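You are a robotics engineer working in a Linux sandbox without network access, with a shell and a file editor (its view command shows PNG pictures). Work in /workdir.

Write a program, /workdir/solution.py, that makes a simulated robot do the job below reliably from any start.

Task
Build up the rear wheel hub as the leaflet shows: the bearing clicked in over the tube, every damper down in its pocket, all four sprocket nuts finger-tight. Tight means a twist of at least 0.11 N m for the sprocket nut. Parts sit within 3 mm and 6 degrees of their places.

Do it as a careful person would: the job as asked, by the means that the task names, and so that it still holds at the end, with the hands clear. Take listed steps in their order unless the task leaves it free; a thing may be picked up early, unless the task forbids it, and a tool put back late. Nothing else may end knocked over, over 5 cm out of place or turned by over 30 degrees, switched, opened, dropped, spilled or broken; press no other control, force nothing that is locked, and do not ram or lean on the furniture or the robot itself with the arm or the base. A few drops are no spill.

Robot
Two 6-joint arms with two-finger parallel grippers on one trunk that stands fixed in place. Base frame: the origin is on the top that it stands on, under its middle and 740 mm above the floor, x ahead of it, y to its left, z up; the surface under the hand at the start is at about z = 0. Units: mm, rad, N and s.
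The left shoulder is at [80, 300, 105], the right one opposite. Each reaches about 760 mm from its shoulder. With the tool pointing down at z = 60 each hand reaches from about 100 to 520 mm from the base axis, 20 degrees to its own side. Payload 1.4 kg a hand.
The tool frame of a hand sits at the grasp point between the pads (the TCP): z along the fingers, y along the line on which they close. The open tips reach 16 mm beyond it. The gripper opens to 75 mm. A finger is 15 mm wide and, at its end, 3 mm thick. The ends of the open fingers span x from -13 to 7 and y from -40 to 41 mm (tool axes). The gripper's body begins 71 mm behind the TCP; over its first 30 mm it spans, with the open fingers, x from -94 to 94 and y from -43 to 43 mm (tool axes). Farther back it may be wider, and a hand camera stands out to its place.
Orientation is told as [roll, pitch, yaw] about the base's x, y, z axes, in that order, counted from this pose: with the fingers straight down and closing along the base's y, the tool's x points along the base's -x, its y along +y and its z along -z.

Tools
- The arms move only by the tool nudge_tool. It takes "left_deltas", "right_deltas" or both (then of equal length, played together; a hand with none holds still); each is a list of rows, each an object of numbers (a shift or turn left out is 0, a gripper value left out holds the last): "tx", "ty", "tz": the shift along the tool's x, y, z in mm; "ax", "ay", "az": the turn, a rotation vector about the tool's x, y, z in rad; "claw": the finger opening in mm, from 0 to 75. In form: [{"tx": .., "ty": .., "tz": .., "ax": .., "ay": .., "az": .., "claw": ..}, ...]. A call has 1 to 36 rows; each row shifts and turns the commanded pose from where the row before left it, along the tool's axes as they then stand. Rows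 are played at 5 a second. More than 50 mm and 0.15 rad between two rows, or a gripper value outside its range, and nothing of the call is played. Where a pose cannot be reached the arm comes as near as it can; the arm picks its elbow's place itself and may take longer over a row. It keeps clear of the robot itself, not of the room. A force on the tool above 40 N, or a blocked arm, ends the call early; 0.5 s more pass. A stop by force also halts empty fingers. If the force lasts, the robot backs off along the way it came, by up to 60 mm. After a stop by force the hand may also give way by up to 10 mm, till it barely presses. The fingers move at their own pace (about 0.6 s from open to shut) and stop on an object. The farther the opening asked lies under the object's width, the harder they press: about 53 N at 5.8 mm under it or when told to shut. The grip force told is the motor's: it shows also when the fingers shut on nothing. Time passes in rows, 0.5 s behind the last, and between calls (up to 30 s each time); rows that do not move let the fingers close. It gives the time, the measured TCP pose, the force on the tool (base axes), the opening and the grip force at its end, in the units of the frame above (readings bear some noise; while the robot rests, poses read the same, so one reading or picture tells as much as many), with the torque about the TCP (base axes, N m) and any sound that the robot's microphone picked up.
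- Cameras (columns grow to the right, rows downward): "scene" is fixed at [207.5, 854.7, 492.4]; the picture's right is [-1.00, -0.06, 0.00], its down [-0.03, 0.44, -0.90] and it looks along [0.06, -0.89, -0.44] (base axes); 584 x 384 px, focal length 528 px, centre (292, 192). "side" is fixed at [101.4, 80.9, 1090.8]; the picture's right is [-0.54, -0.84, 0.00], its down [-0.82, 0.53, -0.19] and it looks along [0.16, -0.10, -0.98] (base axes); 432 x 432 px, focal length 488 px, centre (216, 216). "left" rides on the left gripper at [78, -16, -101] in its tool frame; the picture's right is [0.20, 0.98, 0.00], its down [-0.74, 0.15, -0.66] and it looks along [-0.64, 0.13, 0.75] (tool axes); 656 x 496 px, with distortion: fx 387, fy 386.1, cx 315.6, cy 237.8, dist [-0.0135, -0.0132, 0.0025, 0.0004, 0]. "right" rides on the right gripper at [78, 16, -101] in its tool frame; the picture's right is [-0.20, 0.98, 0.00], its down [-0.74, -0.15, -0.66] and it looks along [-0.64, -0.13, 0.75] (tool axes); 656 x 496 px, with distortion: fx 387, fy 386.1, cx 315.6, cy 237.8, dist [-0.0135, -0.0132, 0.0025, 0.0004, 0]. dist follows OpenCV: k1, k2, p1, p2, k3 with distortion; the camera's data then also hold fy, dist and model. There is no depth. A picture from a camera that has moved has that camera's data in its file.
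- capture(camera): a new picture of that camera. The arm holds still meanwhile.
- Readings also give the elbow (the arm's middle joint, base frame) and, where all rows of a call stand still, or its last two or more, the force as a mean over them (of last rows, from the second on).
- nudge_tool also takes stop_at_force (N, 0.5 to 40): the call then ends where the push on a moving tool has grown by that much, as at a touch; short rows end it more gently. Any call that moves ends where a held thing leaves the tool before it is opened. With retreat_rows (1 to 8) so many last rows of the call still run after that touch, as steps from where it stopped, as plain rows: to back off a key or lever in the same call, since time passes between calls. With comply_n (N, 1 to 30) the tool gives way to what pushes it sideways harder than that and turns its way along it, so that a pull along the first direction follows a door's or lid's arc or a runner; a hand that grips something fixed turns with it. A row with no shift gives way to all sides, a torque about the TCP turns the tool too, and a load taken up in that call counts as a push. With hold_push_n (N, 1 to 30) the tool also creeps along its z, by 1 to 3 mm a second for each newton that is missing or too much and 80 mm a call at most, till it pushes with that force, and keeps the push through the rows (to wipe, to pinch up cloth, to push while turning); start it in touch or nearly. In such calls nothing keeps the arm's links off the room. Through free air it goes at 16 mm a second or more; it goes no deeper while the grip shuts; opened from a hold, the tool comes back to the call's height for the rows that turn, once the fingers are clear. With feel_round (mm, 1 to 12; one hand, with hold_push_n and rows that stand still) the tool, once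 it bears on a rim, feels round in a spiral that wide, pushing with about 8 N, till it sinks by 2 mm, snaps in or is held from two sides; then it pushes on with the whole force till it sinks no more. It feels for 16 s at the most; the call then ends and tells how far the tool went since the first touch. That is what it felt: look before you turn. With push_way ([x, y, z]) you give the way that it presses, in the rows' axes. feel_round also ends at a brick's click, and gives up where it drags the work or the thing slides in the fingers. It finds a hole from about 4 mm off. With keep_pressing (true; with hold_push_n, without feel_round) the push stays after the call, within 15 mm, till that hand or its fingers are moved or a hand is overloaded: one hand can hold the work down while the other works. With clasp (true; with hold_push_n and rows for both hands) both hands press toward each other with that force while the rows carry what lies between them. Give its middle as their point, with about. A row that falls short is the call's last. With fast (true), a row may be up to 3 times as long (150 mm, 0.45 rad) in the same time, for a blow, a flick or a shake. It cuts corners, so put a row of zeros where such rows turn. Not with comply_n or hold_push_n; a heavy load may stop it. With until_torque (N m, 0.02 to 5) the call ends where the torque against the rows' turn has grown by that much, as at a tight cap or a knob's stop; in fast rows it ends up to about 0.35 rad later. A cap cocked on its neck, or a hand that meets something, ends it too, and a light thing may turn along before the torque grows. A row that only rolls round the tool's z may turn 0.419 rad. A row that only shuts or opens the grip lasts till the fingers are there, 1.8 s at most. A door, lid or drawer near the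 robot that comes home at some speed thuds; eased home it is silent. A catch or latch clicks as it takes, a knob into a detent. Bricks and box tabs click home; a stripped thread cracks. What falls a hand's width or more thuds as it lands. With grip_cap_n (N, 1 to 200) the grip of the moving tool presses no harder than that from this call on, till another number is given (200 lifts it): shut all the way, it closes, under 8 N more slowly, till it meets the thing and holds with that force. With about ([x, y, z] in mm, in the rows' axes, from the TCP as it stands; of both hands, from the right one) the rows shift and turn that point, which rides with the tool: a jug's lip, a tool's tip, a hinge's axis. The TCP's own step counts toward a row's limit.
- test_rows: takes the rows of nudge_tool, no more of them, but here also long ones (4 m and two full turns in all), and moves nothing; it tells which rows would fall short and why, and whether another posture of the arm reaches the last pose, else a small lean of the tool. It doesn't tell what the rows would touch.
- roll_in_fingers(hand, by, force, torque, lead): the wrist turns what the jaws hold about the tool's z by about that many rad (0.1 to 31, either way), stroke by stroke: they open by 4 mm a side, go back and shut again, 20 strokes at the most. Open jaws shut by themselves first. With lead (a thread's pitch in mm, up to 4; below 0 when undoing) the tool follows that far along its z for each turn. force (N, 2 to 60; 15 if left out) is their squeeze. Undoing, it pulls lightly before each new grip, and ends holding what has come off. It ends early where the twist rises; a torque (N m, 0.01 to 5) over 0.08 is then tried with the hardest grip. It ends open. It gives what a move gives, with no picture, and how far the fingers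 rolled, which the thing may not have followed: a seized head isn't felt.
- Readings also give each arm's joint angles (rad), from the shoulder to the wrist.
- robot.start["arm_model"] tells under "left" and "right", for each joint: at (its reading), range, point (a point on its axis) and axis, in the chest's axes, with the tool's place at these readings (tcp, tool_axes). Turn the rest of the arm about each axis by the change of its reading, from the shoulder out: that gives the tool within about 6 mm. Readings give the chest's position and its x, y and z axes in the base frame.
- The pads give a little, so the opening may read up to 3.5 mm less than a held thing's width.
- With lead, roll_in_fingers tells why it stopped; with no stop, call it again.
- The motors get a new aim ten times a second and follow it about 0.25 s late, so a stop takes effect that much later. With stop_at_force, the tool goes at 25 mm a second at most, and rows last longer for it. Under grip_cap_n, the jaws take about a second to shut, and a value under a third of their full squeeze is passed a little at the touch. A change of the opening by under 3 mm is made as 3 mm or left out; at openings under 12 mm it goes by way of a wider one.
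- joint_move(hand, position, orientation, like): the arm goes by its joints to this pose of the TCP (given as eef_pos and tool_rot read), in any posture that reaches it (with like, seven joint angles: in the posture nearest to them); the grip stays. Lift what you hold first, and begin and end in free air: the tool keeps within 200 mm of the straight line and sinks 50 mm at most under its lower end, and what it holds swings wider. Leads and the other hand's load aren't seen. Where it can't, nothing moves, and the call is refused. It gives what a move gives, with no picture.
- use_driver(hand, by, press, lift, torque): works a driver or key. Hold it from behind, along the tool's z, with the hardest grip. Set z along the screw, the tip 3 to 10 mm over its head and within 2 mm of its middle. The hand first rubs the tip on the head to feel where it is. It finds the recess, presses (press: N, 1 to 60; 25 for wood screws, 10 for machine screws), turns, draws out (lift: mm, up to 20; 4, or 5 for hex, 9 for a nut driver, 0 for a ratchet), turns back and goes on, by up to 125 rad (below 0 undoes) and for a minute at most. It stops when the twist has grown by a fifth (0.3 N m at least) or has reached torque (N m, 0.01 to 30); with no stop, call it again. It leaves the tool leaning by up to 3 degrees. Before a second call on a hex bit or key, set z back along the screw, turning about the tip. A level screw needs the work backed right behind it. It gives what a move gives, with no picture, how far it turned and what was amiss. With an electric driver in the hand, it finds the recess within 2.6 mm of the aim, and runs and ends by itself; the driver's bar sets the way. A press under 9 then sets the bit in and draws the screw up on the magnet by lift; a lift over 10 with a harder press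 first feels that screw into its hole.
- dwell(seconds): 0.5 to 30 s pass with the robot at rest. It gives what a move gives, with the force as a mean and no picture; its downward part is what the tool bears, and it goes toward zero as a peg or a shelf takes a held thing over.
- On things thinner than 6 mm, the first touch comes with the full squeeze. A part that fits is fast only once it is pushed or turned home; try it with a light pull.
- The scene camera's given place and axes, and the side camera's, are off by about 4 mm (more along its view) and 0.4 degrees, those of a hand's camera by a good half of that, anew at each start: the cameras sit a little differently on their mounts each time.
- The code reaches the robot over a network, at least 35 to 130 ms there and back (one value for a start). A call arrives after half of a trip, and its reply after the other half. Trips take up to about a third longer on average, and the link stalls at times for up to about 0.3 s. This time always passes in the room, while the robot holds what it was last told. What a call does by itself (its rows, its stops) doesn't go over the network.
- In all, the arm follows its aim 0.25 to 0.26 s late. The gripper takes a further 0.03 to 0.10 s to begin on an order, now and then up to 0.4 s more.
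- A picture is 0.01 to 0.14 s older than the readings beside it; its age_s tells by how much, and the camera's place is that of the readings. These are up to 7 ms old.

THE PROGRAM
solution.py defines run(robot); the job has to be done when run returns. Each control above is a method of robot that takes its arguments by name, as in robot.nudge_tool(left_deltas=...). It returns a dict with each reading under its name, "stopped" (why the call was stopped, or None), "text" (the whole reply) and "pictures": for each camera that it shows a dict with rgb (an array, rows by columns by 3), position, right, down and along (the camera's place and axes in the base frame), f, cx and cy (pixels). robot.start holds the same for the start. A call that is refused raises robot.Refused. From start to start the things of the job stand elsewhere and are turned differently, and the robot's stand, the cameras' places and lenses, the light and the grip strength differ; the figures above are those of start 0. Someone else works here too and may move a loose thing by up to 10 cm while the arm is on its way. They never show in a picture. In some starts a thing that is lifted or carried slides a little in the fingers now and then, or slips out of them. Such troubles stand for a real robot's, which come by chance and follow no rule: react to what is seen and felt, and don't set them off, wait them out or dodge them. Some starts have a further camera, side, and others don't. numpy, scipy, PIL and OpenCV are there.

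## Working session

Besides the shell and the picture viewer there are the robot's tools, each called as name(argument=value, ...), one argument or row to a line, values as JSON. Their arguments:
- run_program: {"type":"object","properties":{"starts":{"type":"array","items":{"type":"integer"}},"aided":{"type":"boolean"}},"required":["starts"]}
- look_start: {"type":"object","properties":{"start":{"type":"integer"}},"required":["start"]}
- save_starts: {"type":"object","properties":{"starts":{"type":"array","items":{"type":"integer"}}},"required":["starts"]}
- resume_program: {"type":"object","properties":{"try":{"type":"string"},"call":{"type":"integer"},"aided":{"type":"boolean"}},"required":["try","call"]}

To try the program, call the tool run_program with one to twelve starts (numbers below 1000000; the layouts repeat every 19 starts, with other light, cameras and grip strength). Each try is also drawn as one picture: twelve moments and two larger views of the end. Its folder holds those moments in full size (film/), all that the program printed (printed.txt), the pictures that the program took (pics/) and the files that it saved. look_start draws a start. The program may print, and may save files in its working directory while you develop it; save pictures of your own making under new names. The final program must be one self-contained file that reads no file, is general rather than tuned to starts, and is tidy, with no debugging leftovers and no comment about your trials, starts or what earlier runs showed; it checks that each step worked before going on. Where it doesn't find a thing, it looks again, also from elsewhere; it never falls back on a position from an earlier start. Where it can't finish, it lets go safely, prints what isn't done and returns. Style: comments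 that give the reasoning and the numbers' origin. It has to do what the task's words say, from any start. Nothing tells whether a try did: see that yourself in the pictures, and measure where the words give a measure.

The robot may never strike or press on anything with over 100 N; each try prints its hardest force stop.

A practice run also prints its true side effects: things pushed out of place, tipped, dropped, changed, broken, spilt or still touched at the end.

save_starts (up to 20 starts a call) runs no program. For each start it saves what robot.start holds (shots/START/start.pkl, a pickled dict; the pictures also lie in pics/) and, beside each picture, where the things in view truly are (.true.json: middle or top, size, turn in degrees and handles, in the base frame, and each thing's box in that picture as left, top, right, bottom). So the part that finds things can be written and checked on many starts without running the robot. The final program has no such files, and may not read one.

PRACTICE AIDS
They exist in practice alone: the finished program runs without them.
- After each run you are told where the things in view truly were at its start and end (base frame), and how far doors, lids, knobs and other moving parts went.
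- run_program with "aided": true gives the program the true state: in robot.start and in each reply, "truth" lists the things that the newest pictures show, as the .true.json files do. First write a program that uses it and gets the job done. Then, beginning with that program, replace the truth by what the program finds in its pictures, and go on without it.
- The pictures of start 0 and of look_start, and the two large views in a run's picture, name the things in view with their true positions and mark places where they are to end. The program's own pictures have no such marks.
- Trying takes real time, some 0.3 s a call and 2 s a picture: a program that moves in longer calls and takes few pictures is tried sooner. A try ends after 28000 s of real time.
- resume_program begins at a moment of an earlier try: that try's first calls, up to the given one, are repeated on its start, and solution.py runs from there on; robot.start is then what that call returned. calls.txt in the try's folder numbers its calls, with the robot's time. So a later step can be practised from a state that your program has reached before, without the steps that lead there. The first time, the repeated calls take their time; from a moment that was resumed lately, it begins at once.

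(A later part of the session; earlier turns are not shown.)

```bash
cd /workdir && cat src/30_things.py src/40_arm.py
```

```text
# ---------------------------------------------------------------- the hand's form
# In the tool frame, measured in pictures of the fingers. Each finger is a fin: its front edge (on the
# camera's side) is straight, its back slants away toward -x.

TIP = 16.0
OPEN = 75.0
FINGER_FRONT = 7.0
FINGER_Z = np.array([16.0, 11.0, 0.0, -15.0, -30.0, -45.0, -55.0, -62.0])
FINGER_BACK = np.array([-6.0, -9.8, -18.8, -29.3, -40.2, -62.0, -88.0, -94.0])
FINGER_THICK = np.array([2.7, 3.2, 5.1, 8.8, 15.0, 21.4, 26.0, 28.0])


def finger_slice(z, spacing=1e3):
    """Points on the inner and outer face of the +y finger, shut."""
    back, thick = (np.interp(-z, -FINGER_Z, values) for values in (FINGER_BACK, FINGER_THICK))
    xs = np.linspace(back, FINGER_FRONT, int((FINGER_FRONT - back) / spacing) + 2)
    return [[x, y, z] for x in xs for y in (0, thick)]


def both_fingers(points, opening):
    points = np.add(points, [0, opening / 2, 0])
    return [points, points * [1, -1, 1]]


def finger_solids(opening):
    pieces = [sum((finger_slice(z) for z in levels), []) for levels in (FINGER_Z[:3], FINGER_Z[2:5], FINGER_Z[4:])]
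    return [Solid(points) for piece in pieces for points in both_fingers(piece, opening)]


FINGER_POINTS = sum((finger_slice(z, 5 + (TIP - z) / 5) for z in (16, 12, 7, 1, -6, -15, -25, -36, -47, -60)), [])


def hand_points(side, opening):
    """Points on the fingers, the gripper's body and the camera, for telling how near they come to things."""
    # They lie so close that the standing tube can't pass between them.
    grid = [[x, y, z] for x in np.linspace(-94, 5, 7) for y in np.linspace(-43, 43, 7) for z in (-66, -83, -101)]
    body = [[x, y, z] for x, y, z in grid if x == -94 or abs(y) == 43 or z == -66 and x < -40]
    camera = [[x, y - 16 * side, z] for x, z in ((62, -108), (86, -86), (106, -110), (84, -132)) for y in (-19, 19)]
    return np.vstack(both_fingers(FINGER_POINTS, opening) + [body, camera, [[40, 0, -112]]])


def finger_shape():
    """The outline of the open fingers as their own camera sees it."""
    edges = []
    for way in (-1, 1):
        back = [[x, way * OPEN / 2, z] for x, z in ((-10.7, 9.8), (-19.75, -1.2), (-30.1, -16.2), (-41.05, -31.2))]
        front = [[6.55, way * (OPEN / 2 + y), z]
                 for y, z in ((2.96, 10.8), (4.76, 0.8), (6.84, -11.2), (13.81, -28.2), (21.41, -46.2))]
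        edges += [line(a, b, 8, (-1, 0, 1)) for a, b in zip(back, back[1:])]
        edges += [line(a, b, 8, (0, way, 0)) for a, b in zip(front, front[1:])]
        edges.append(line([5.5, way * (OPEN / 2 + 0.6), TIP], [5.5, way * (OPEN / 2 + 1.4), TIP], 4, Z))
    return Shape(edges)


# ---------------------------------------------------------------- the things
# Sizes in mm, measured in hand camera pictures. Each origin lies in the middle of the underside, but a
# damper's lies on the hub's axis, with its pocket along x.

BOARD_TOP, MAT_TOP = 12.0, 14.0
BOARD_HALF = np.array([135.0, 370.0])
HUB_HEIGHT, BOSS_TOP, SEAT_FLOOR, POCKET_FLOOR = 70.0, 66.0, 56.3, 48.0
CARRIER_DISC, CARRIER_BOSS, STUD_TOP, STUD_CIRCLE = 23.15, 35.0, 41.35, 45.0
SPROCKET_TOP = CARRIER_DISC + 6.0
LEAFLET_HALF, MAT_HALF = 210.0, 85.0
STUDS = ring_points(STUD_CIRCLE, 0, 4, 45 * DEG)


class Kind:
    """A kind of thing.

    bulk:  the room that it takes.
    folds: how often it looks the same in a full turn about its z (0: it is round).
    screen: what of it hides other things, if not all its bulk.
    seams: the ends of its long straight edges, which a part's outline could be mistaken for.
    """

    def __init__(self, name, shape, bulk, folds=0, screen=None, seams=()):
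        self.name, self.shape, self.bulk, self.folds, self.screen = name, shape, bulk, folds, screen or bulk
        self.seams = np.reshape(seams, (-1, 2, 3))
        self.points = np.vstack([solid.corners for solid in bulk])
        self.middle = (self.points.min(0) + self.points.max(0)) / 2
        self.height, self.radius = self.points[:, 2].max(), np.linalg.norm(self.points - self.middle, axis=1).max()


def slab_kind(name, half, bottom, top):
    lower, upper = ([[x * half[0], y * half[1], z] for x, y in ((1, 1), (-1, 1), (-1, -1), (1, -1))] for z in (bottom, top))
    seams = [[corners[k - 1], corners[k]] for corners in (lower, upper) for k in range(4)]
    return Kind(name, Shape([outline(upper, 12)]), [Slab(lower + upper)], 2, seams=seams)


def hub_kind():
    rib = np.vstack([line([26, y, 68.7], [55, y, 68.7], 7) for y in (-1.6, 1.6)])
    edges = [circle(62.0, HUB_HEIGHT, 64), circle(57.1, HUB_HEIGHT, 64), circle(22.74, BOSS_TOP, 32),
             circle(18.87, BOSS_TOP, 28), circle(9.9, SEAT_FLOOR, 14), circle(72.3, 47.2, 40), fourfold(rib, 45 * DEG)]
    walls = [Ring(57.1, 62, 0, HUB_HEIGHT), Ring(18.87, 22.74, 0, BOSS_TOP)]
    floors = [Ring(9.9, 19, 0, SEAT_FLOOR), Ring(19, 72.3, 0, POCKET_FLOOR)]
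    ribs = [Solid(apply(turn(Z, (45 + 90 * k) * DEG), block([22, -1.6, POCKET_FLOOR], [58, 1.6, 68.7]).corners)) for k in range(4)]
    return Kind("hub", Shape(edges, walls), walls + floors + ribs, 4)


def carrier_kind():
    studs = [drum(4, CARRIER_DISC, STUD_TOP, 8, at) for at in STUDS]
    boss = Ring(11.4, 24.5, CARRIER_DISC, CARRIER_BOSS)
    edges = [circle(59.3, CARRIER_DISC, 64), circle(23.46, CARRIER_BOSS, 32), circle(17.74, CARRIER_BOSS + 0.2, 32, 1),
             circle(11.4, CARRIER_BOSS + 0.2, 12)] + [circle(2.95, STUD_TOP, 8, centre=at) for at in STUDS]
    bulk = [Ring(0, 60, 0, CARRIER_DISC), boss] + studs
    return Kind("carrier", Shape(edges, bulk[1:]), bulk, 4, [Ring(0, 60, 17, CARRIER_DISC)] + bulk[1:])


def sprocket_kind():
    holes = [(0, 0, 25.25)] + [(x, y, 11.7) for x, y, _ in ring_points(48.1, 0, 4)] + [(x, y, 4.25) for x, y, _ in STUDS]
    edges = [circle(radius, 6, int(4 + 1.44 * radius), centre=(x, y)) for x, y, radius in holes]
    return Kind("sprocket", Shape(edges), [Ring(25.25, 74.5, 0, 6)], 4, [Plate(74.5, 6, holes)])


def wheel_kind(carrier, sprocket):
    """The carrier with the sprocket on it, which hides its rim."""
    raised = shift(z=CARRIER_DISC)
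    holes = carried(raised, sprocket.shape.edges)
    holes = holes[np.abs(np.linalg.norm(holes[:, :2], axis=1) - STUD_CIRCLE) + np.abs(np.abs(holes[:, 0]) - np.abs(holes[:, 1])) > 12]
    edges = [holes, carrier.shape.edges[carrier.shape.edges[:, 2] > CARRIER_DISC]]
    return Kind("wheel", Shape(edges, carrier.shape.solids), carrier.bulk + [Ring(25.25, 74.5, CARRIER_DISC, SPROCKET_TOP)], 4)


def sleeve_solid(radius, chamfer, height):
    levels = ((radius - 0.6 * chamfer, 0), (radius, chamfer), (radius, height - chamfer), (radius - 0.6 * chamfer, height))
    return Solid(np.vstack([ring_points(r, z, 32) for r, z in levels]))


def tube_kind():
    edges = [circle(r, z, count, brighter) for z in (0, 44) for r, count, brighter in ((9.05, 28, 0), (6.05, 22, 1))]
    return Kind("tube", Shape(edges, [sleeve_solid(9.3, 0.5, 44)], flank=(9.35, 1, 43)), [drum(9.5, 0, 44, 12)])


def collar_kind():
    edges = [circle(r, z, 32) for r, z in ((10.36, 0), (10.85, 0.85), (10.85, 23.15), (10.36, 24))]
    bores = [circle(6.15, z, 20, 1) for z in (0, 24)]
    shape = Shape(edges, [sleeve_solid(10.85, 0.85, 24)], flank=(10.85, 1, 23), dark=True, inner=bores)
    return Kind("collar", shape, [drum(11, 0, 24, 12)])


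def bearing_kind():
    rings = ((18.4, 40, 0), (15.52, 36, 0), (9.17, 24, 0), (6.12, 20, 1))
    edges = [circle(r, z, count, brighter) for z in (0, 12) for r, count, brighter in rings]
    return Kind("bearing", Shape(edges, [drum(18.4, 0, 12, 32)]), [drum(18.5, 0, 12, 16)])


def nut_kind():
    top, foot = ring_points(7.37, 12.8, 6), ring_points(7.37, 1.2, 6)
    edges = [outline(list(top), 1.9), circle(4.15, 12.8, 20, 1), circle(4.15, 0, 20, 1), circle(8.5, 1.2, 24), circle(8.5, 0, 24)]
    solids = [Solid(np.vstack([top, foot])), drum(8.5, 0, 1.2, 16)]
    return Kind("nut", Shape(edges + [line(a, b, 4) for a, b in zip(top, foot)], solids), solids, 6)


def damper_kind():
    """Two rubber blocks, chamfered above and below, and a thin web between their undersides."""

    def level(corners, radius, z):
        inner, end, outer, slot = corners
        arc = np.linspace(np.arctan2(outer[1], outer[0]), np.arctan2(slot[1], slot[0]), 5)
        return np.array([[*inner, z], [*end, z]] + [[radius * np.cos(a), radius * np.sin(a), z] for a in arc])

    wide = ((23.1, 6.0), (20.76, 16.2), (41.5, 37.0), (55.3, 6.0))
    narrow = ((25.0, 7.6), (23.1, 16.6), (41.4, 35.0), (53.6, 7.6))
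    levels = np.array([level(narrow, 54.2, 0), level(wide, 55.6, 3.8), level(wide, 55.6, 16.85), level(narrow, 54.2, 20)])
    edges, inner, solids = [], [], []
    for corners in (levels, levels * [1, -1, 1]):
        rims = [[line(a, b, n) for a, b, n in zip(ring, np.roll(ring, -1, 0), (4, 10, 3, 3, 3, 3, 10))] for ring in corners]
        edges += sum(rims, []) + [line(corners[k, i], corners[k + 1, i], n) for i in (0, 1, 2, 6) for k, n in enumerate((2, 5, 2))]
        inner += rims[3] + [dim(edge) for edge in rims[2] + [line(corners[1, i], corners[2, i], 5) for i in (0, 1, 2, 6)]]
        solids.append(Solid(corners.reshape(-1, 3)))
    edges += [line([x, -5, z], [x, 5, z], 5) for x in (27.45, 49.4) for z in (0, 2.45)]
    solids.append(block([27.45, -8, 0], [49.4, 8, 2.45]))
    return Kind("damper", Shape(edges, solids, dark=True, inner=inner), solids, 1)


BOARD, MAT = slab_kind("board", BOARD_HALF, 0, BOARD_TOP), slab_kind("mat", (MAT_HALF, MAT_HALF), BOARD_TOP, MAT_TOP)
BOARD_RIM = outline(BOARD.seams[4:, 0], 1.5)
HUB, CARRIER, SPROCKET = hub_kind(), carrier_kind(), sprocket_kind()
WHEEL = wheel_kind(CARRIER, SPROCKET)
TUBE, COLLAR, BEARING, NUT, DAMPER = tube_kind(), collar_kind(), bearing_kind(), nut_kind(), damper_kind()
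LEAFLET = Kind("leaflet", None, [Solid([[x, y, z] for x, z in ((0, 0), (193, 265), (193, 0)) for y in (-LEAFLET_HALF, LEAFLET_HALF)])],
               seams=[[[0.73 * z, y, z] for y in (-LEAFLET_HALF, LEAFLET_HALF)] for z in (-2, 3, 8)])
BARS = Kind("bars", None, [block([-67, y - 7, 0], [67, y + 7, 12]) for y in (-35, 35)])  # that the sprocket waits on
# In the board's frame: the wall on the right and a rag on the left, each with 15 mm to spare.
SURROUNDINGS = Kind("surroundings", None, [block([-400, -800, 0], [400, -705, 800]), block([-130, 450, 0], [220, 800, 90])])
# The robot's post and the feet of its arms, with 10 mm to spare: the calibration may shift the frame by that much.
# A foot's plate is thin, but the robot counts the room over it as its body, up to the first joint.
STAND = Kind("stand", None, [drum(60, 0, 75), drum(40, 0, 700, 12)] + [drum(58, 0, 150, 12, (60, y)) for y in (-300, 300)]
             + [block([10, y - 112, 0], [110, y + 112, 76]) for y in (-300, 300)])


class Thing:
    """flat: whether it rests on a level, and doesn't lean. level: the height of its origin when it was last set down."""

    def __init__(self, kind, pose, flat=True):
        self.kind, self.pose, self.flat, self.level = kind, pose, flat, pose[2, 3]

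    @property
    def middle(self):
        return apply(self.pose, self.kind.middle)
# ---------------------------------------------------------------- the arms
# The readings are some degrees and up to 20 mm off. An arm's errors are modelled as a shift and a turn of
# its base, an offset in each joint, sag under the links' weight, and a shift and a turn of the camera.
# All poses outside this class are true ones, in a frame in which the table is level at z = 0.

ERROR_SPREAD = np.repeat([0.02, 15.0, 0.05, 0.02, 0.006, 2.5], [3, 3, 6, 3, 3, 3])
ROW_SHIFT, ROW_TURN = 40.0, 0.14  # nudge_tool allows 50 mm and 0.15 rad in a row


class Trouble(Exception):
    """Something didn't go as planned; the step goes on from a new look."""


def step_pose(step):
    return moved(np.eye(4), step)


def weight_moments(q):
    """What the shoulder, the elbow and the wrist bear, in kg m, from rough guesses of the links' masses."""
    wrist = 0.016 + 0.16 * np.sin(q[..., 1:4].sum(-1))
    elbow = wrist + 0.4 * np.sin(q[..., 1] + q[..., 2] - FOREARM_BEND)
    return np.stack([elbow + 0.74 * np.sin(q[..., 1]), elbow, wrist], -1)


class Arm:
    def __init__(self, robot, name):
        self.robot, self.name, self.side = robot, name, 1 if name == "left" else -1
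        self.take(robot.start)
        self.aim, self.trim, self.goal = self.told, np.zeros(6), self.joints
        self.mount = inverse(self.told) @ camera_pose(robot.start["pictures"][name])
        self.fingers = inverse(self.mount)  # the tool's pose in the camera's frame
        self.casts = [colour_cast(robot.start["pictures"][name])]
        self.errors = np.zeros(len(ERROR_SPREAD))
        self.bias = np.zeros(3)  # a further shift that holds only where the hand now is
        self.held, self.hold = None, None  # the thing in the fingers, and its pose in the tool's frame
        self.heard_click = False
        self.barred = []  # joint angles that the robot wouldn't go to

    def take(self, reply):
        self.reply = reply
        self.told = shift(*reply[self.name + "_eef_pos"])
        self.told[:3, :3] = Rotation.from_euler("xyz", reply[self.name + "_tool_rot"]).as_matrix() @ TOOL_DOWN[:3, :3]
        self.joints = backward(self.side, self.told)
        self.opening, self.twist = reply[self.name + "_gripper_width"], reply[self.name + "_ft_torque"][2]

    # ---- the model

    def footing(self, errors):
        return shift(*arm_base(self.side) + self.bias) @ step_pose(errors[:6]) @ shift(*-arm_base(self.side))

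    @staticmethod
    def slack(q, errors):
        slack = np.zeros_like(q) + errors[6:12]
        slack[..., 1:4] += errors[12:15] * weight_moments(q)
        return slack

    def camera_at(self, q, errors=None):
        errors = self.errors if errors is None else errors
        return self.footing(errors) @ forward(self.side, q + self.slack(q, errors)) @ step_pose(errors[15:]) @ self.mount

    def tool_at(self, q):
        return self.camera_at(q) @ self.fingers

    def links(self, q):
        return apply(self.footing(self.errors), arm_points(self.side, q + self.slack(q, self.errors)))

    def joints_for(self, tool):
        hand = step_pose(self.errors[15:]) @ self.mount @ self.fingers
        true = q = backward(self.side, inverse(self.footing(self.errors)) @ tool @ inverse(hand))
        for _ in range(3):
            q = true - self.slack(q, self.errors)
        # A stretched elbow stands for "out of reach", whatever its offset.
        q[..., 2] = np.where(true[..., 2] < LOWER[2] - 0.05, true[..., 2], q[..., 2])
        return q

    @property
    def tool(self):
        return self.tool_at(self.joints)

    @property
    def wanted(self):
        """The tool pose that the last move was meant to end in."""
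        return self.tool_at(self.goal)

    @property
    def lag(self):
        """How far the tool stays above that pose, as it does when something holds it up."""
        return self.tool[2, 3] - self.wanted[2, 3]

    def raise_hold(self, rise):
        """Takes the held part to be higher by rise, along the camera's line of sight. Returns that shift."""
        ray = place(self.hold) - place(inverse(self.fingers))
        step = ray * rise / (self.tool[2, :3] @ ray)
        self.hold = shift(*step) @ self.hold
        return self.tool[:3, :3] @ step

    def spare(self, q):
        """The joints' room. The robot heeds their readings, but it is their true angles that meet the stops."""
        return np.minimum(joint_room(q), joint_room(q + self.slack(q, self.errors)) + 0.01)

    def leeway(self, q):
        """That room, but none near angles that are barred."""
        return self.spare(q) * (np.abs(q[..., None, :] - np.reshape(self.barred, (-1, 6))).max(-1) > 0.2).all(-1)

    # ---- moving

    def rows_to(self, path):
        poses = np.array([self.aim] + [moved(pose, self.trim) for pose in forward(self.side, path)])
        steps = inverse(poses[:-1]) @ poses[1:]
        values = np.c_[place(steps), rotvec(steps)].tolist()
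        return [dict(zip(("tx", "ty", "tz", "ax", "ay", "az"), row)) for row in values], poses[1:]

    def filled(self, corners, step=ROW_SHIFT):
        """Joint angles from the present goal through the corners, a row apart."""
        path = [self.goal]
        for corner in corners:
            fine = np.linspace(path[-1], corner, 61)
            moves = difference(forward(self.side, fine[1:]), forward(self.side, fine[:-1]))
            size = np.maximum(np.linalg.norm(moves[:, :3], axis=1) / ROW_TURN, np.linalg.norm(moves[:, 3:], axis=1) / step)
            along = np.r_[0, np.cumsum(size + 1e-9)]
            marks = np.linspace(0, along[-1], int(along[-1]) + 2)[1:]
            path += list(np.stack([np.interp(marks, along, joint) for joint in fine.T], 1))
        return np.array(path[1:])

    def play(self, path, claws=None, **options):
        """Plays one row for each set of joint angles. claws maps row numbers to openings.

        Returns False if it ended early at the torque asked for.
        """
        rows, poses = self.rows_to(path)
        for number, claw in (claws or {}).items():
            rows[number]["claw"] = float(np.clip(claw, 0, OPEN))
        for first in range(0, len(rows), 36):
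            try:
                self.take(self.robot.nudge_tool(**{self.name + "_deltas": rows[first:first + 36]}, **options))
            except self.robot.Refused as refusal:
                raise Trouble(str(refusal))
            last = min(first + 36, len(rows)) - 1
            self.aim, self.goal = poses[last], path[last]
            self.heard_click |= "snap" in self.reply["text"]
            if self.reply["stopped"] or "out of reach" in self.reply["text"]:
                self.anchor()
                if "torque grew" in self.reply["text"]:
                    return False
                self.barred.append(self.joints)
                raise Trouble(self.reply["stopped"] or "the %s hand can't get there" % self.name)
        return True

    def anchor(self):
        """A stop sets the robot's command to where the tool is. After a row that fell short, a joint move on the spot does."""
        if not self.reply["stopped"]:
            position, orientation, like = (self.reply[self.name + key] for key in ("_eef_pos", "_tool_rot", "_joint angles"))
            with suppress(self.robot.Refused):
                self.take(self.robot.joint_move(hand=self.name, position=position, orientation=orientation, like=like))
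        self.aim, self.trim, self.goal = self.told, np.zeros(6), self.joints

    def can_play(self, path):
        """Asks the robot, which knows its own body better than the room's model does."""
        rows = self.rows_to(path[::-1][::len(path) // 37 + 1][::-1])[0]
        try:
            return "every row is in reach" in self.robot.test_rows(**{self.name + "_deltas": rows})["text"]
        except self.robot.Refused:
            return False

    def line(self, tool, step=15.0):
        """Joint angles along the straight way from the wanted pose to another."""
        start = self.wanted
        move = difference(tool, start)
        count = int(max(np.linalg.norm(move[:3]) / (0.9 * ROW_TURN), np.linalg.norm(move[3:]) / step)) + 1
        return self.joints_for(np.array([moved(start, move * (k + 1) / count) for k in range(count)]))

    def glide(self, tool, step=15.0, **options):
        self.play(self.line(tool, step), **options)

    def set_claw(self, opening, **options):
        self.play(np.array([self.goal] * 2), {0: opening}, **options)

    def back_off(self, tool):
        """Glides toward a pose as far as the joints allow, and gains what then lacks of its height by the shoulder."""
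        path = self.line(tool, 7.0)
        path = np.vstack([self.goal, path[np.cumprod(self.spare(path) > min(0.02, self.spare(self.goal))).astype(bool)]])
        swings = lifted(path[-1], np.arange(1, 16)[:, None] * 0.018)
        self.play(np.vstack([path, swings[self.tool_at(swings)[:, 2, 3] < tool[2, 3] + 3]])[int(len(path) > 1):])

    def find_command(self):
        """The robot's command is known only as a sum of steps. In free air the tool rests within 0.5 degrees and 4 mm of it."""
        off = difference(self.told, self.aim).reshape(2, 3)
        sizes = np.linalg.norm(off, axis=1) + 1e-9
        self.aim = moved(self.aim, (off * (1 - 0.7 * np.minimum([0.5 * DEG, 4.0] / sizes, 1))[:, None]).ravel())

    def take_up_lag(self):
        """Shifts the commands from now on by as much as the tool trails them in free air."""
        self.trim[3:] = place(self.aim) - place(self.told)

    def settle(self, within=0.8):
        """Trims the command until the tool is where it is wanted. The joints stick by up to a millimetre."""
        for _ in range(3):
            # Friction reads as up to 0.3 N m. More is a touch far behind the fingertips.
            if np.linalg.norm(self.reply[self.name + "_ft_torque"]) > 1.2:
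                self.barred.append(self.goal)
                raise Trouble("the %s hand bears on something" % self.name)
            error = difference(forward(self.side, self.goal), self.told)
            if np.linalg.norm(error[3:5]) < within and abs(error[5]) < 2 * within:
                return
            self.trim = self.trim + 0.7 * error
            self.play(self.goal[None])

    def look(self):
        picture = self.robot.capture(camera=self.name)["pictures"][self.name]
        self.told = camera_pose(picture) @ inverse(self.mount)
        self.joints = backward(self.side, self.told)
        self.casts.append(colour_cast(picture))
        return HandView(self, picture)


class HandView(View):
    def __init__(self, arm, picture):
        super().__init__(picture, None, np.median(arm.casts, axis=0))
        self.arm, self.joints, self.picture = arm, arm.joints, picture
        self.finger_solids = finger_solids(arm.opening)
        self.behind([])

    def behind(self, things):
        """Brings the camera's pose up to date, and counts the fingers and these things as in the way."""
        self.pose = self.arm.camera_at(self.joints)
        self.tool = self.pose @ self.arm.fingers
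        self.hide_behind([(self.finger_solids, self.tool)] + [(thing.kind.screen, thing.pose) for thing in things])
        self.seams = np.vstack([np.zeros((0, 2, 3))] + [apply(thing.pose, thing.kind.seams) for thing in things])
        return self

    def taken_from(self, joints):
        """The view as it would be from other joint angles, for telling what it would show."""
        other = copy.copy(self)
        other.joints = joints
        return other


class Calibration:
    """Both arms' errors, from sightings of things that stand level at a known height."""

    def __init__(self, arms):
        self.arms, self.sightings = arms, []

    def add(self, view, landmark, fit, blur=1.0):
        # What the model leaves unexplained: about 0.1 degrees and 0.4 mm at the tool, times blur.
        lever = np.eye(6)
        lever[3:, :3] = np.cross(np.eye(3), place(fit.pose) - place(view.tool)).T
        noise = lever @ np.diag(np.repeat([0.1 * DEG * blur, 0.4 * blur], 3) ** 2) @ lever.T
        weight = np.linalg.solve(np.eye(6) + fit.information @ noise, fit.information)
        root = np.linalg.cholesky((weight + weight.T) / 2 + 1e-8 * np.eye(6)).T
        self.sightings.append((view.arm, view.joints, landmark, inverse(view.pose) @ fit.pose, root))

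    def solve(self):
        """Also shifts and turns the landmarks on their levels. Returns each sighting's misfit."""
        arms, joints, marks, seen, roots = zip(*self.sightings)
        joints, seen, roots = np.array(joints), np.array(seen), np.array(roots)
        landmarks, count = list(dict.fromkeys(marks)), len(ERROR_SPREAD)
        which, starts = np.array([landmarks.index(mark) for mark in marks]), np.array([mark.pose for mark in landmarks])
        owned = [np.array([owner is arm for owner in arms]) for arm in self.arms]
        spread = np.r_[ERROR_SPREAD, ERROR_SPREAD, np.tile([50.0, 50.0, 0.5], len(landmarks))]

        def landmark_poses(values):
            x, y, yaw = values[2 * count:].reshape(-1, 3).T
            return shift(x, y) @ starts @ turn(Z, yaw)

        def misfits(values):
            cameras = np.zeros_like(seen)
            for k, (arm, own) in enumerate(zip(self.arms, owned)):
                if own.any():
                    cameras[own] = arm.camera_at(joints[own], values[k * count:(k + 1) * count])
            return np.einsum("nij,nj->ni", roots, difference(cameras @ seen, landmark_poses(values)[which]))

        values = np.r_[self.arms[0].errors, self.arms[1].errors, np.zeros(3 * len(landmarks))]
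        for _ in range(6):
            errors = misfits(values)
            rates = np.stack([(misfits(values + 1e-3 * step) - errors) / 1e-3 for step in np.diag(spread)], -1)
            # Cauchy weights, so that a false sighting or a thing that was moved does no harm.
            sizes = (errors ** 2).sum(1)
            weights = 1 / np.sqrt(1 + sizes / max(12.0, np.median(sizes)))
            rates, errors = (rates * weights[:, None, None]).reshape(-1, len(values)), (errors * weights[:, None]).ravel()
            values -= spread * np.linalg.solve(rates.T @ rates + np.eye(len(values)), rates.T @ errors + values / spread)
        for k, arm in enumerate(self.arms):
            arm.errors = values[k * count:(k + 1) * count]
        for landmark, pose in zip(landmarks, landmark_poses(values)):
            landmark.pose = pose
        return np.linalg.norm(misfits(values), axis=1)
```

```bash
cd /workdir && cat src/50_landmarks.py src/55_parts.py
```

```text
# ---------------------------------------------------------------- the big things, and calibration by them

CELL = 2.0
MAP_X, MAP_Y = np.arange(0, 700, CELL), np.arange(-640, 640, CELL)
FEET = {HUB: MAT_TOP, CARRIER: BOARD_TOP, SPROCKET: 26.0}  # the sprocket waits on pegs


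def map_points(z):
    x, y = np.meshgrid(MAP_X, MAP_Y, indexing="ij")
    return np.stack([x, y, np.full_like(x, z)], -1)


def from_above(view, z):
    """The picture laid out on a level: (colours, which cells it shows)."""
    points = map_points(z)
    shown = view.shows(points[::4, ::4], 3.0).astype(np.uint8)
    shown = cv2.erode(cv2.resize(shown, points.shape[1::-1], interpolation=cv2.INTER_NEAREST), np.ones((5, 5)))
    return view.sample(view.tone, view.pixels(points)), shown > 0


def peaks_of(image, apart, above):
    """The local maxima's (row, column), the highest first."""
    found = np.argwhere((image >= cv2.dilate(image, np.ones((apart, apart)))) & (image > above))
    return found[np.argsort(-image[tuple(found.T)])]


def levelled(pose, z):
    return shift(pose[0, 3], pose[1, 3], z) @ turn(Z, yaw_of(pose))


def find_fingers(arm, pictures):
    """Where the open fingers truly stand, in the camera's frame. It may sit 10 mm off along its view."""
    shape, views, fits = finger_shape(), [View(picture, arm.mount) for picture in pictures], []
    for view in views:
        for depth in (0, -6, 6, -12, 12):
            start = slid(shape, shift(*depth * arm.mount[:3, 2]), view, 24, 1.5, level=False)[1]
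            fits.append(Fit(shape, start, views, [0.004] * 3 + [4] * 3, (5, 3, 2, 2), np.eye(4)))
        best = max(fits, key=lambda fit: fit.share)
        # A true fit finds some 80 % of the outline, one that has the wrong edge of a finger about half.
        if best.share > 0.72:
            break
    note("fingers", best.share)
    return inverse(arm.mount) @ best.pose


def round_centres(view, z):
    """Pixels that many edges point at from 59 or 23 mm away, as the rims and bosses of the big things do."""
    colours, shown = from_above(view, z)
    slopes = np.stack([cv2.Sobel(colours.sum(2), -1, *order) / 24 for order in ((0, 1), (1, 0))], -1)
    strength = np.linalg.norm(slopes, axis=2) * shown
    cells = np.argwhere(strength > 0.015)
    ways, weights = unit(slopes[tuple(cells.T)]), np.minimum(strength[tuple(cells.T)], 0.04)
    votes = np.zeros(shown.shape, np.float32)
    for radius, worth in ((59, 1.0), (-59, 1.0), (23, 2.0), (-23, 2.0)):
        at = np.clip(np.rint(cells + ways * radius / CELL).astype(int), 0, np.array(shown.shape) - 1)
        np.add.at(votes, tuple(at.T), worth * weights)
    votes = cv2.GaussianBlur(votes, (0, 0), 1.5) - cv2.GaussianBlur(votes, (0, 0), 6)
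    points = [map_points(z)[tuple(cell)] for cell in peaks_of(votes, 25, 0.06)]
    return [view.pixels(point) for point in points if 120 < point[0] < 520][:3]


def fit_big(kind, view, pixel, levels, lift):
    """The best fit of a big thing whose top's middle shows at this pixel, and whose foot is within lift of a level."""
    guesses = []
    for level in levels:
        middle = view.on_level(pixel, level + 0.9 * kind.height)[0]
        stand = slid(kind.shape, shift(middle[0], middle[1], level), view, 14, 2)[1]
        guesses.append(max((slid(kind.shape, stand @ turn(Z, yaw), view, 4, 2) for yaw in np.arange(0, 90, 7.5) * DEG),
                           key=lambda guess: guess[0]))
    fits = [Fit(kind.shape, pose, [view], [0.06, 0.06, 0.1, 20, 20, lift], (6, 5, 4, 3, 2, 2)) for _, pose in guesses]
    return max(fits, key=lambda fit: fit.count)


def convincing(fit):
    return fit.share > 0.55 and fit.count > 0.32 * len(fit.shape.edges)


def landmarks_in(view):
    """The big things in a view whose camera may still be some 20 mm from where it is thought to be."""
    for pixel in round_centres(view, 55):
        for kind, foot in FEET.items():
            fit = fit_big(kind, view, pixel, (foot - 16, foot, foot + 16), 20)
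            if convincing(fit):
                yield kind, fit
                break


def big_thing_in(view, kind, levels):
    """A big thing that was moved or has fallen, and rests on one of these levels; or None."""
    fits = [fit_big(kind, view, pixel, [level], 5) for level in levels for pixel in round_centres(view, level + 0.8 * kind.height)]
    best = max(filter(convincing, fits), key=lambda fit: fit.count, default=None)
    return best and Thing(kind, best.pose, tilt_of(best.pose) < 2.5 * DEG)


def best_rectangle(votes, depth, width):
    """Where a rectangle that lies about square to the base covers the most votes: (their mean, its pose)."""
    tried = []
    for yaw in np.arange(-12, 12.1, 0.5):
        turning = cv2.getRotationMatrix2D((len(MAP_Y) / 2, len(MAP_X) / 2), -yaw, 1)
        turned = cv2.warpAffine(votes.astype(np.float32), turning, votes.shape[::-1])
        _, best, _, cell = cv2.minMaxLoc(cv2.blur(turned, (int(width / CELL), int(depth / CELL)), borderType=cv2.BORDER_CONSTANT))
        column, row = cv2.invertAffineTransform(turning) @ [*cell, 1]
        tried.append((best, MAP_X[0] + row * CELL, MAP_Y[0] + column * CELL, yaw))
    best, x, y, yaw = max(tried)
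    return best, shift(x, y) @ turn(Z, yaw * DEG)


def find_board(views):
    """The board has 1.03 times as much red as green, the table 0.9 times."""
    maps = [from_above(view, BOARD_TOP) for view in views]
    wood = sum(shown * np.clip(40 * (colours[..., 0] - 0.96 * colours[..., 1]), -1, 1) for colours, shown in maps)
    share, pose = best_rectangle(np.clip(wood, -1, 1), *2 * BOARD_HALF)
    return Thing(BOARD, pose) if share > 0.25 else None


def beyond_board(board, points):
    """How far points lie outside the board's edges; below zero they are over it."""
    return (np.abs(apply(inverse(board.pose), points)[..., :2]) - BOARD_HALF).max(-1)


def find_leaflet(views, board):
    """Paper holds more blue than wood and table do. The leaflet's foot is where a strip of it begins.

    If it doesn't show, all that lies 30 mm and more behind the board is kept clear of in its stead.
    """
    local, paper = apply(inverse(board.pose), map_points(0)), np.zeros((len(MAP_X), len(MAP_Y)))
    for view in views:
        colours, shown = from_above(view, 0)
        wood = colours[shown & (beyond_board(board, map_points(0)) < -10), 2]
        if len(wood) > 300:
            paper += shown * np.clip(8 * (colours[..., 2] / np.median(wood) - 1.1), -1, 1)
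    paper = np.clip(paper, -1, 1)
    share, pose = best_rectangle((paper - np.roll(paper, 7, 0)) / 2 * (local[..., 0] > BOARD_HALF[0]), 7 * CELL, 2 * LEAFLET_HALF)
    poses = [pose @ shift(-7 * CELL)] if share > 0.3 else board.pose @ shift(BOARD_HALF[0] + 30, [-LEAFLET_HALF, LEAFLET_HALF])
    return [Thing(LEAFLET, pose) for pose in poses]


def sight(calibration, views, landmarks, reach, blur=1.0):
    """Adds the sightings of landmarks that are known to within reach pixels."""
    for view in views:
        for landmark in landmarks:
            view.behind([other for other in landmarks if other is not landmark and other.kind is not BOARD])
            shape, pose = landmark.kind.shape, landmark.pose
            if reach > 4 and landmark.kind is not BOARD:
                pose = slid(shape, pose, view, reach, 1.5)[1]
            rounds = (reach, 0.6 * reach, 3, 2, 2) if landmark.kind is BOARD else (4, 3, 2, 2)
            fit = Fit(shape, pose, [view], [0.02] * 3 + [10] * 3, rounds)
            if fit.share > 0.5 and fit.count > (12 if landmark.kind is BOARD else 30):
                calibration.add(view, landmark, fit, blur)


def calibrate(calibration, views):
    """Finds the board and the big things, and the arms' errors along with them. Returns them by kind."""
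    sightings = [(kind, fit, view) for view in views for kind, fit in landmarks_in(view.behind([]))]
    landmarks = {}
    for kind, fit, view in sorted(sightings, key=lambda sighting: -sighting[1].count):
        landmark = landmarks.setdefault(kind, Thing(kind, levelled(fit.pose, FEET[kind])))
        fit.pose = aligned(kind, fit.pose, landmark.pose)
        calibration.add(view, landmark, fit, 3.0)
    note("first sightings", [(kind.name, view.arm.name[0], round(fit.share, 2)) for kind, fit, view in sightings])
    if not landmarks:
        return landmarks
    calibration.solve()
    board = find_board([view.behind([]) for view in views])
    if board:
        landmarks[BOARD] = board
    for reach, blur in ((20, 3.0), (8, 1.5), (3, 1.0)):
        calibration.sightings.clear()
        sight(calibration, views, list(landmarks.values()), reach, blur)
        misfits = calibration.solve()
        note("sightings", len(misfits), "misfit", np.median(misfits).round(1), misfits.max().round(1))
    return landmarks


def aligned(kind, pose, known):
    """The pose, turned by the kind's symmetry to lie nearest to a known one."""
    offset = yaw_of(inverse(known) @ pose)
    return pose @ turn(Z, wrap(offset, 2 * np.pi / kind.folds) - offset)
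# ---------------------------------------------------------------- finding the small parts

# How each kind can rest on a flat top: (turn from upright, yaws that look different in degrees).
ALL_ROUND, HALF_ROUND = range(0, 360, 15), range(0, 180, 15)
ON_SIDE, ON_HEAD = turn(Y, 90 * DEG), turn(X, np.pi)
NUT_ON_SIDE = turn(Y, 100 * DEG)  # on its flange and its upper edge, rolled any way
RESTS = {
    TUBE: [(np.eye(4), [0]), (ON_SIDE, HALF_ROUND)],
    COLLAR: [(np.eye(4), [0]), (ON_SIDE, HALF_ROUND)],
    BEARING: [(np.eye(4), [0]), (ON_SIDE, HALF_ROUND)],
    NUT: [(np.eye(4), [0, 15, 30, 45]), (ON_HEAD, [0, 30])]
    + [(NUT_ON_SIDE @ turn(Z, roll * DEG), ALL_ROUND) for roll in (0, 20, 40)],
    DAMPER: [(np.eye(4), ALL_ROUND), (ON_HEAD, ALL_ROUND), (ON_SIDE, ALL_ROUND), (inverse(ON_SIDE), ALL_ROUND)],
}
FARTHEST = 555.0  # a hand that points down reaches 520 mm; beyond lie the leaflet's drawings and chipped paint
LEAST_EDGE = {TUBE: 10, COLLAR: 12, BEARING: 20, NUT: 5, DAMPER: 18}  # mm; about a third of what a clear view gives


def set_on(kind, attitude, x, y, level):
    """The pose of a thing turned so, with its middle over (x, y) and its lowest point on the level."""
    middle = apply(attitude, kind.middle)
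    return shift(x - middle[0], y - middle[1], level - apply(attitude, kind.points)[:, 2].min()) @ attitude


def over_board(board, point):
    """How far the point lies inside the board's nearest edge, and the way out over that edge."""
    local = apply(inverse(board.pose), point)[:2]
    axis = np.argmin(BOARD_HALF - np.abs(local))
    return (BOARD_HALF - np.abs(local))[axis], board.pose[:3, axis] * np.sign(local[axis])


def on_levels(kind, pose, view, board):
    """Where on its line of sight a thing that lies flat can rest: on the board, or on the table beside it."""
    ray, lowest = apply(pose, kind.middle) - place(view.pose), apply(pose, kind.points)[:, 2].min()
    above, beside = (shift(*ray * (level - lowest) / ray[2]) @ pose for level in (BOARD_TOP, 0.0))
    # Where the board's edge runs is known to 3 mm, and the guess may be turned a little.
    borne, clear = beyond_board(board, apply(above, kind.middle)) < 3, beyond_board(board, apply(beside, kind.points)).min() > -6
    return [there for there, can in ((above, borne), (beside, clear)) if can]


def guesses_at(kind, view, pixel, board, rare):
    """The poses that a thing may have whose middle shows at this pixel: (pose, whether it rests flat)."""
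    inside, outward = over_board(board, view.on_level(pixel, 15)[0])
    rests = RESTS[kind][:1] if kind in (BEARING, DAMPER) and not rare else RESTS[kind]
    guesses = [(turn(Z, yaw * DEG) @ rest, BOARD_TOP * (inside > 0), True) for rest, yaws in rests for yaw in yaws]
    if kind in (BEARING, DAMPER) and -32 < inside < 6:
        leans = [turn(np.cross(Z, outward), lean * DEG) for lean in (18, 34, 50)]
        guesses += [(lean @ turn(Z, yaw * DEG), 0.0, False) for lean in leans for yaw in RESTS[kind][0][1]]
    for attitude, level, flat in guesses:
        height = apply(set_on(kind, attitude, 0, 0, level), kind.middle)[2]
        yield set_on(kind, attitude, *view.on_level(pixel, height)[0, :2], level), flat


def evidence(shape, pose, view):
    """How much edge a pose explains: pixels of it that show, less pixels that are missing. Also the mean contrast."""
    edges = carried(pose, view.edges_of(shape, pose))
    edges = edges[~view.on_seams(edges)]
    if len(edges) < 8:
        return 0.0, 0.0
    pixels, normals, polar = view.trace(edges)
    slope = view.contrast(pixels[:, None] + normals[:, None] * np.array([-2.0, 0.0, 2.0])[:, None], normals, polar)
    # A soft slope, as of a shadow or a stain, is no edge.
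    sharp = np.maximum(slope[:, 1] - 0.8 * np.minimum(slope[:, 0], slope[:, 2]), 0)
    shown = sharp / (sharp + 1.2 * view.faint)
    apart = np.linalg.norm(pixels[:, None] - pixels, axis=2)
    lengths = 8 / np.maximum(1 - apart / 8, 0).sum(1)
    score = float(lengths @ (shown - edges[:, 9]))
    return score, score / lengths.sum() + PLAIN


def tones_of(kind, pose, view):
    """The colours on a thing, and those around it."""
    eye = apply(inverse(pose), place(view.pose))
    across = unit(np.cross(kind.middle - eye, [0.3, 0.2, 1]))
    steps = np.linspace(-1, 1, 15) * (kind.radius + 9)
    grid = kind.middle + steps[:, None, None] * across + steps[:, None] * unit(np.cross(across, kind.middle - eye))
    grid = grid.reshape(-1, 3)
    colours = view.sample(view.tone, view.pixels(apply(pose, grid))[None])[0]
    shown = view.shows(apply(pose, grid))
    on, near = (covers(kind.bulk, eye, grid, grown, True) for grown in (-1.0, 4.0))
    return colours[on & shown], colours[~near & shown]


def looks_like(kind, pose, view):
    on, around = tones_of(kind, pose, view)
    if len(on) < 4 or len(around) < 10:
        return False
    brightness = on.mean(1) / np.percentile(around.mean(1), 60)
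    # The bearing's seal takes a quarter to a half of its picture. Black is up to 0.88 as bright as the ground, steel from 0.7.
    orange = ((on[:, 0] > 1.15 * on[:, 1]) & (on[:, 1] > 1.09 * on[:, 2])).mean() > 0.14
    toned = np.percentile(brightness, 75) < 0.93 if kind.shape.dark else np.percentile(brightness, 90) > 0.65
    return toned and orange == (kind is BEARING)


def likeliest(shape, guesses, view, spread, expected=None):
    """The fit that explains the most edge, of those that start from these poses. It also gets that score and contrast."""
    fits = [Fit(shape, guess, [view], spread, (4, 3, 2, 2), prior) for guess, prior in zip(guesses, expected or guesses)]
    for fit in fits:
        fit.score, fit.contrast = evidence(shape, fit.pose, view)
    return max(fits, key=lambda fit: fit.score)


def propped(kind, pose, board):
    """A part that leans has its foot on the table and its underside on the board's edge, which is known to 1.5 mm.

    Returns the function that tells a pose's misfits in that, or None if the part is nowhere near such a pose.
    """
    rim = apply(board.pose, BOARD_RIM[:, :3])
    rim = rim[np.argsort(np.linalg.norm(rim - apply(pose, kind.middle), axis=1))[:60]]

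    def misfits(pose):
        local = apply(inverse(pose), rim)
        return np.array([apply(pose, kind.points)[:, 2].min() / 0.7, min(solid.distance(local).min() for solid in kind.bulk) / 1.5])

    return misfits if np.abs(misfits(pose)).max() < 25 else None


class Sighting(Thing):
    """A guess, fitted to some views and weighed. The first view is the one in which it was spotted."""

    def __init__(self, kind, pose, flat, views, board):
        spread, ties = ([0.01, 0.01, 0.2, 10, 10, 0.7], None) if flat else ([0.2, 0.2, 0.2, 10, 10, 8], propped(kind, pose, board))
        roll = np.r_[0.3 * (kind is NUT) * pose[:3, 2], 0, 0, 0]
        spread = np.diag(np.square(spread)) + np.outer(roll, roll)
        super().__init__(kind, Fit(kind.shape, pose, views, spread, (4, 3, 2, 2), ties=ties).pose, flat)
        self.witnesses = len(views)
        # The calibration leaves the views up to a millimetre at odds.
        poses = [Fit(kind.shape, self.pose, [view], [0.005] * 3 + [0.5] * 3, (2,)).pose if views[1:] else self.pose for view in views]
        scores, contrasts = zip(*(evidence(kind.shape, pose, view) for pose, view in zip(poses, views)))
        self.score, self.contrast = np.mean(scores), np.mean([contrast for contrast in contrasts if contrast] or [0])
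        # The score counts pixels; as millimetres of edge it can be held against the part's size.
        scale = np.mean([view.scale(self.middle) for view in views])
        self.sure = self.contrast > 0.55 and self.score > LEAST_EDGE[kind] * scale and looks_like(kind, self.pose, views[0])


def clear_views(views, point, radius):
    """The views that show all around a point, the nearest and steepest first."""
    ring = np.vstack([point + ring_points(radius, 0, 8), point])
    clear = [view for view in views if view.shows(ring).all()]
    return sorted(clear, key=lambda view: np.linalg.norm(place(view.pose) - point) ** 2 / (view.pose[2, 3] - point[2]))


def polished(guesses, views, board):
    """The best sighting from these and from small turns of them, which get a fit out of a false hold; or None."""
    sightings = []
    for part in guesses:
        kind, coarse, outward = part.kind, [view.coarse(part) for view in views], over_board(board, part.middle)[1]
        yaws = [yaw * Z for yaw in (-8, 8) if kind is DAMPER or abs(part.pose[2, 2]) < 0.5]
        rolls = [roll * part.pose[:3, 2] for roll in (-20, 20) if kind is NUT]
        leans = [lean * np.cross(Z, outward) for lean in (-16, -8, 8, 16) if not part.flat]
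        for turning in [0 * Z] + yaws + rolls + leans:
            pose = about(part.middle, turn(turning * DEG)) @ part.pose
            pose = slid(kind.shape, pose, coarse[0], max(5, round(5 * coarse[0].scale(part.middle))))[1]
            for there in on_levels(kind, pose, views[0], board) if part.flat else [pose]:
                sightings.append(Sighting(kind, Sighting(kind, there, part.flat, coarse, board).pose, part.flat, views, board))
    return max(sightings, key=lambda one: one.score, default=None)


def sightings_at(view, point, kinds, board, rare):
    """The likeliest few of all that may lie near the line of sight to a point."""
    sightings = []
    for kind in kinds:
        coarse = view.coarse(Thing(kind, shift(*point - kind.middle)))
        reach = {DAMPER: 22, TUBE: 18, BEARING: 12}.get(kind, 8) * coarse.scale(point)
        slides = []
        for pose, flat in guesses_at(kind, coarse, coarse.pixels(point), board, rare):
            pose = slid(kind.shape, pose, coarse, reach, max(1.5, reach / 12))[1]
            for there in on_levels(kind, pose, coarse, board) if flat else [pose]:
                there = slid(kind.shape, there, coarse, 2, 1)[1]
                slides.append((evidence(kind.shape, there, coarse)[0], there, flat))
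        slides.sort(key=lambda slide: -slide[0])
        sightings += [Sighting(kind, pose, flat, [coarse], board) for _, pose, flat in slides[:6]]
    return sorted((one for one in sightings if looks_like(one.kind, one.pose, view)), key=lambda one: -one.score)[:5]


def overlap(thing, other):
    points = [np.vstack([apply(one.pose, one.kind.points), one.middle]) for one in (thing, other)]
    return any(solid.distance(apply(inverse(one.pose), inner)).min() < -2.0
               for one, inner in zip((other, thing), points) for solid in one.kind.bulk)


def part_at(view, point, kinds, board, others, known, rare):
    """The likeliest part near the line of sight to a point, or None. Other views have their say where they show the place."""

    def guesses_in(view, point):
        return [one for one in sightings_at(view, point, kinds, board, rare)
                if not any(overlap(one, thing) for thing in known if thing.kind not in (BOARD, MAT))]

    guesses = guesses_in(view, point)
    if not guesses or guesses[0].contrast < 0.45:
        return None
    views = [view] + clear_views([other for other in others if other is not view], guesses[0].middle, 14)[:2]
    sightings = [Sighting(one.kind, one.pose, one.flat, views, board) for one in guesses]
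    for again in views[:0:-1]:
        best = max(sightings, key=lambda one: one.score)
        if not 0.45 < best.contrast < 0.7:
            break
        sightings += [Sighting(one.kind, one.pose, one.flat, views, board) for one in guesses_in(again, best.middle)]
    best = max(sightings, key=lambda one: one.score)
    if 0.48 < best.contrast < 0.7:
        best = max(best, polished([best], views, board) or best, key=lambda one: one.score)
    note("   at", point, len(views), len(sightings), best.kind.name, int(tilt_of(best.pose) / DEG), best.middle.round(), int(best.score), round(best.contrast, 2), best.sure)
    return best if best.sure else None


def odd_spots(view, board, mat):
    """Where the picture stands out from the board, the mat or the table: (how much, point, how much darker)."""
    colours, shown = from_above(view, BOARD_TOP)
    points, logs = map_points(BOARD_TOP), np.log(np.maximum(colours, 0.1))
    parts = np.stack([logs.mean(2), 3 * (logs[..., 0] - logs[..., 1]), 3 * (logs[..., 1] - logs[..., 2])], -1).astype(np.float32)
    off_board = beyond_board(board, points)
    off_mat = np.abs(apply(inverse(mat.pose), points)[..., :2]).max(-1) - MAT_HALF
    odd = np.zeros_like(parts)
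    for ground in ((off_board < -1.5) & (off_mat > 3), off_mat < -3, (off_board > 1.5) & (off_board < 170)):
        weight = ground & shown
        if weight.sum() > 200:
            usual = np.median(parts[weight], axis=0)
            plain = (weight & (np.linalg.norm(parts - usual, axis=2) < 0.3)).astype(np.float32)[..., None]
            smooth = cv2.blur(parts * plain, (31, 31)) + 0.02 * usual
            odd[weight] = (parts - smooth / (cv2.blur(plain, (31, 31))[..., None] + 0.02))[weight]
    size = cv2.GaussianBlur(np.linalg.norm(odd, axis=2), (0, 0), 2.0)
    darkness = cv2.GaussianBlur(-odd[..., 0], (0, 0), 2.0)
    # No part fills two fifths of a square of 100 mm; cloth and the table's edge do.
    crowded = cv2.blur((size > 0.2).astype(np.float32), (51, 51)) > 0.4 * cv2.blur(shown.astype(np.float32), (51, 51))
    return [(size[cell], points[cell], darkness[cell]) for cell in map(tuple, peaks_of(size, 9, 0.2)) if not crowded[cell]]


def find_parts(fresh, views, board, mat, known, missing, rare=False):
    """Tries the odd spots of the fresh views, the plainest first, until a part for each of the missing kinds is found.

    A faint sighting may be a shadow or a corner of something else, so it counts only after all the clear ones.
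    """
    missing, found, faint, spots, tried = list(missing), [], [], [], []

    def accept(part):
        if part.kind in missing and not any(overlap(part, other) for other in found):
            found.append(part)
            missing.remove(part.kind)

    for view in fresh:
        for size, point, darkness in odd_spots(view.behind(known), board, mat):
            if point[0] > FARTHEST:
                continue
            room = view.shows(point + ring_points(28, 0, 8)).mean()
            spots.append((min(size, 0.6) * room ** 2 / np.linalg.norm(place(view.pose) - point), view, point, darkness))
    for _, view, point, darkness in sorted(spots, key=lambda spot: -spot[0]):
        kinds = [kind for kind in RESTS if kind in missing and (darkness > 0.2 or not kind.shape.dark)]
        if not kinds or sum(np.linalg.norm(point - other) < 18 for other in tried) > 1:
            continue
        foot = view.on_level(view.pixels(point), BOARD_TOP if beyond_board(board, point) < 0 else 4.0)
        if view.behind(known + found + [part for part in faint if part.witnesses > 2]).shows(foot, 3.0)[0]:
            tried.append(point)
            part = part_at(view, point, kinds, board, [other.behind(known + found) for other in views], known + found, rare)
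            if part and part.contrast > 0.66 and part.score * part.witnesses > 36:
                accept(part)
            elif part:
                faint.append(part)
    for part in sorted(faint, key=lambda part: -(part.contrast - 0.5) * np.sqrt(part.witnesses * part.score)):
        accept(part)
    return found


# ---------------------------------------------------------------- parts that have dropped on a big thing

DECKS = {HUB: 62.0, CARRIER: 28.0, SPROCKET: 6.0, WHEEL: 28.0}  # about how high on each a dropped part comes to rest


def attitudes_of(kind):
    """How a part may rest on a big thing: (turn from upright, whether it is aslant)."""
    rests = RESTS.get(kind, [(np.eye(4), np.arange(0, 90, 9))])
    slants = {NUT: [], COLLAR: [], TUBE: [], BEARING: [20, 40], DAMPER: [18]}.get(kind, [7, 14, 22])
    yield from ((turn(Z, yaw * DEG) @ rest, False) for rest, yaws in rests for yaw in yaws)
    for slant in slants:
        for axis in ring_points(1, 0, min(slant // 2 + 3, 6 if kind in RESTS else 12)):
            yield from ((turn(axis, slant * DEG) @ turn(Z, yaw * DEG), True) for yaw in rests[0][1])


def fallen_on(view, kind, stand, known):
    """A part that has dropped on the stand, or None. The ground is too busy there for odd spots, so all places are tried."""
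    steps, half = np.arange(-60, 61, 30 if kind.radius < 25 else 40), view.coarse(Thing(kind, stand.pose))
    coarse, eye, poses = half.coarse(Thing(kind, stand.pose)), place(view.pose), []
    twins = np.reshape([thing.middle - eye for thing in known if thing.kind is kind], (-1, 3))
    for x, y, z in apply(stand.pose, [[x, y, DECKS[stand.kind]] for x in steps for y in steps if np.hypot(x, y) < 75]):
        slides = []
        for attitude, aslant in attitudes_of(kind):
            pose = set_on(kind, attitude, x, y, z)
            # Aslant, its low side hangs over an edge.
            pose = shift(z=aslant * (z + 0.3 * kind.height - apply(pose, kind.middle)[2])) @ pose
            merit, pose = slid(kind.shape, pose, coarse, 0.6 * (steps[1] - steps[0]) * coarse.scale(place(pose)))
            if (np.linalg.norm(np.cross(twins, unit(apply(pose, kind.middle) - eye)), axis=1) > 12).all():
                slides.append(((merit - 0.25) * len(coarse.edges_of(kind.shape, pose)), pose))
        poses += [pose for _, pose in sorted(slides, key=lambda slide: -slide[0])[:4]]
    for rough in (coarse, half):
        poses = [Fit(kind.shape, pose, [rough], [0.1, 0.1, 0.2, 10, 10, 6], (4, 3, 2, 2)).pose for pose in poses]
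    best = likeliest(kind.shape, poses, view, [0.1, 0.1, 0.2, 10, 10, 3])
    part = Thing(kind, best.pose, False)
    note("   fallen", kind.name, part.middle.round(), int(tilt_of(best.pose) / DEG), round(best.score / view.scale(part.middle)), round(best.contrast, 2), round(best.share, 2))
    note("view", view, part)
    # False fits among teeth, holes and ribs reach 0.6 in both measures; true ones 0.8.
    sure = best.contrast > 0.67 and best.share > 0.62 and best.score > LEAST_EDGE.get(kind, 50) * view.scale(part.middle)
    return part if sure else None
```

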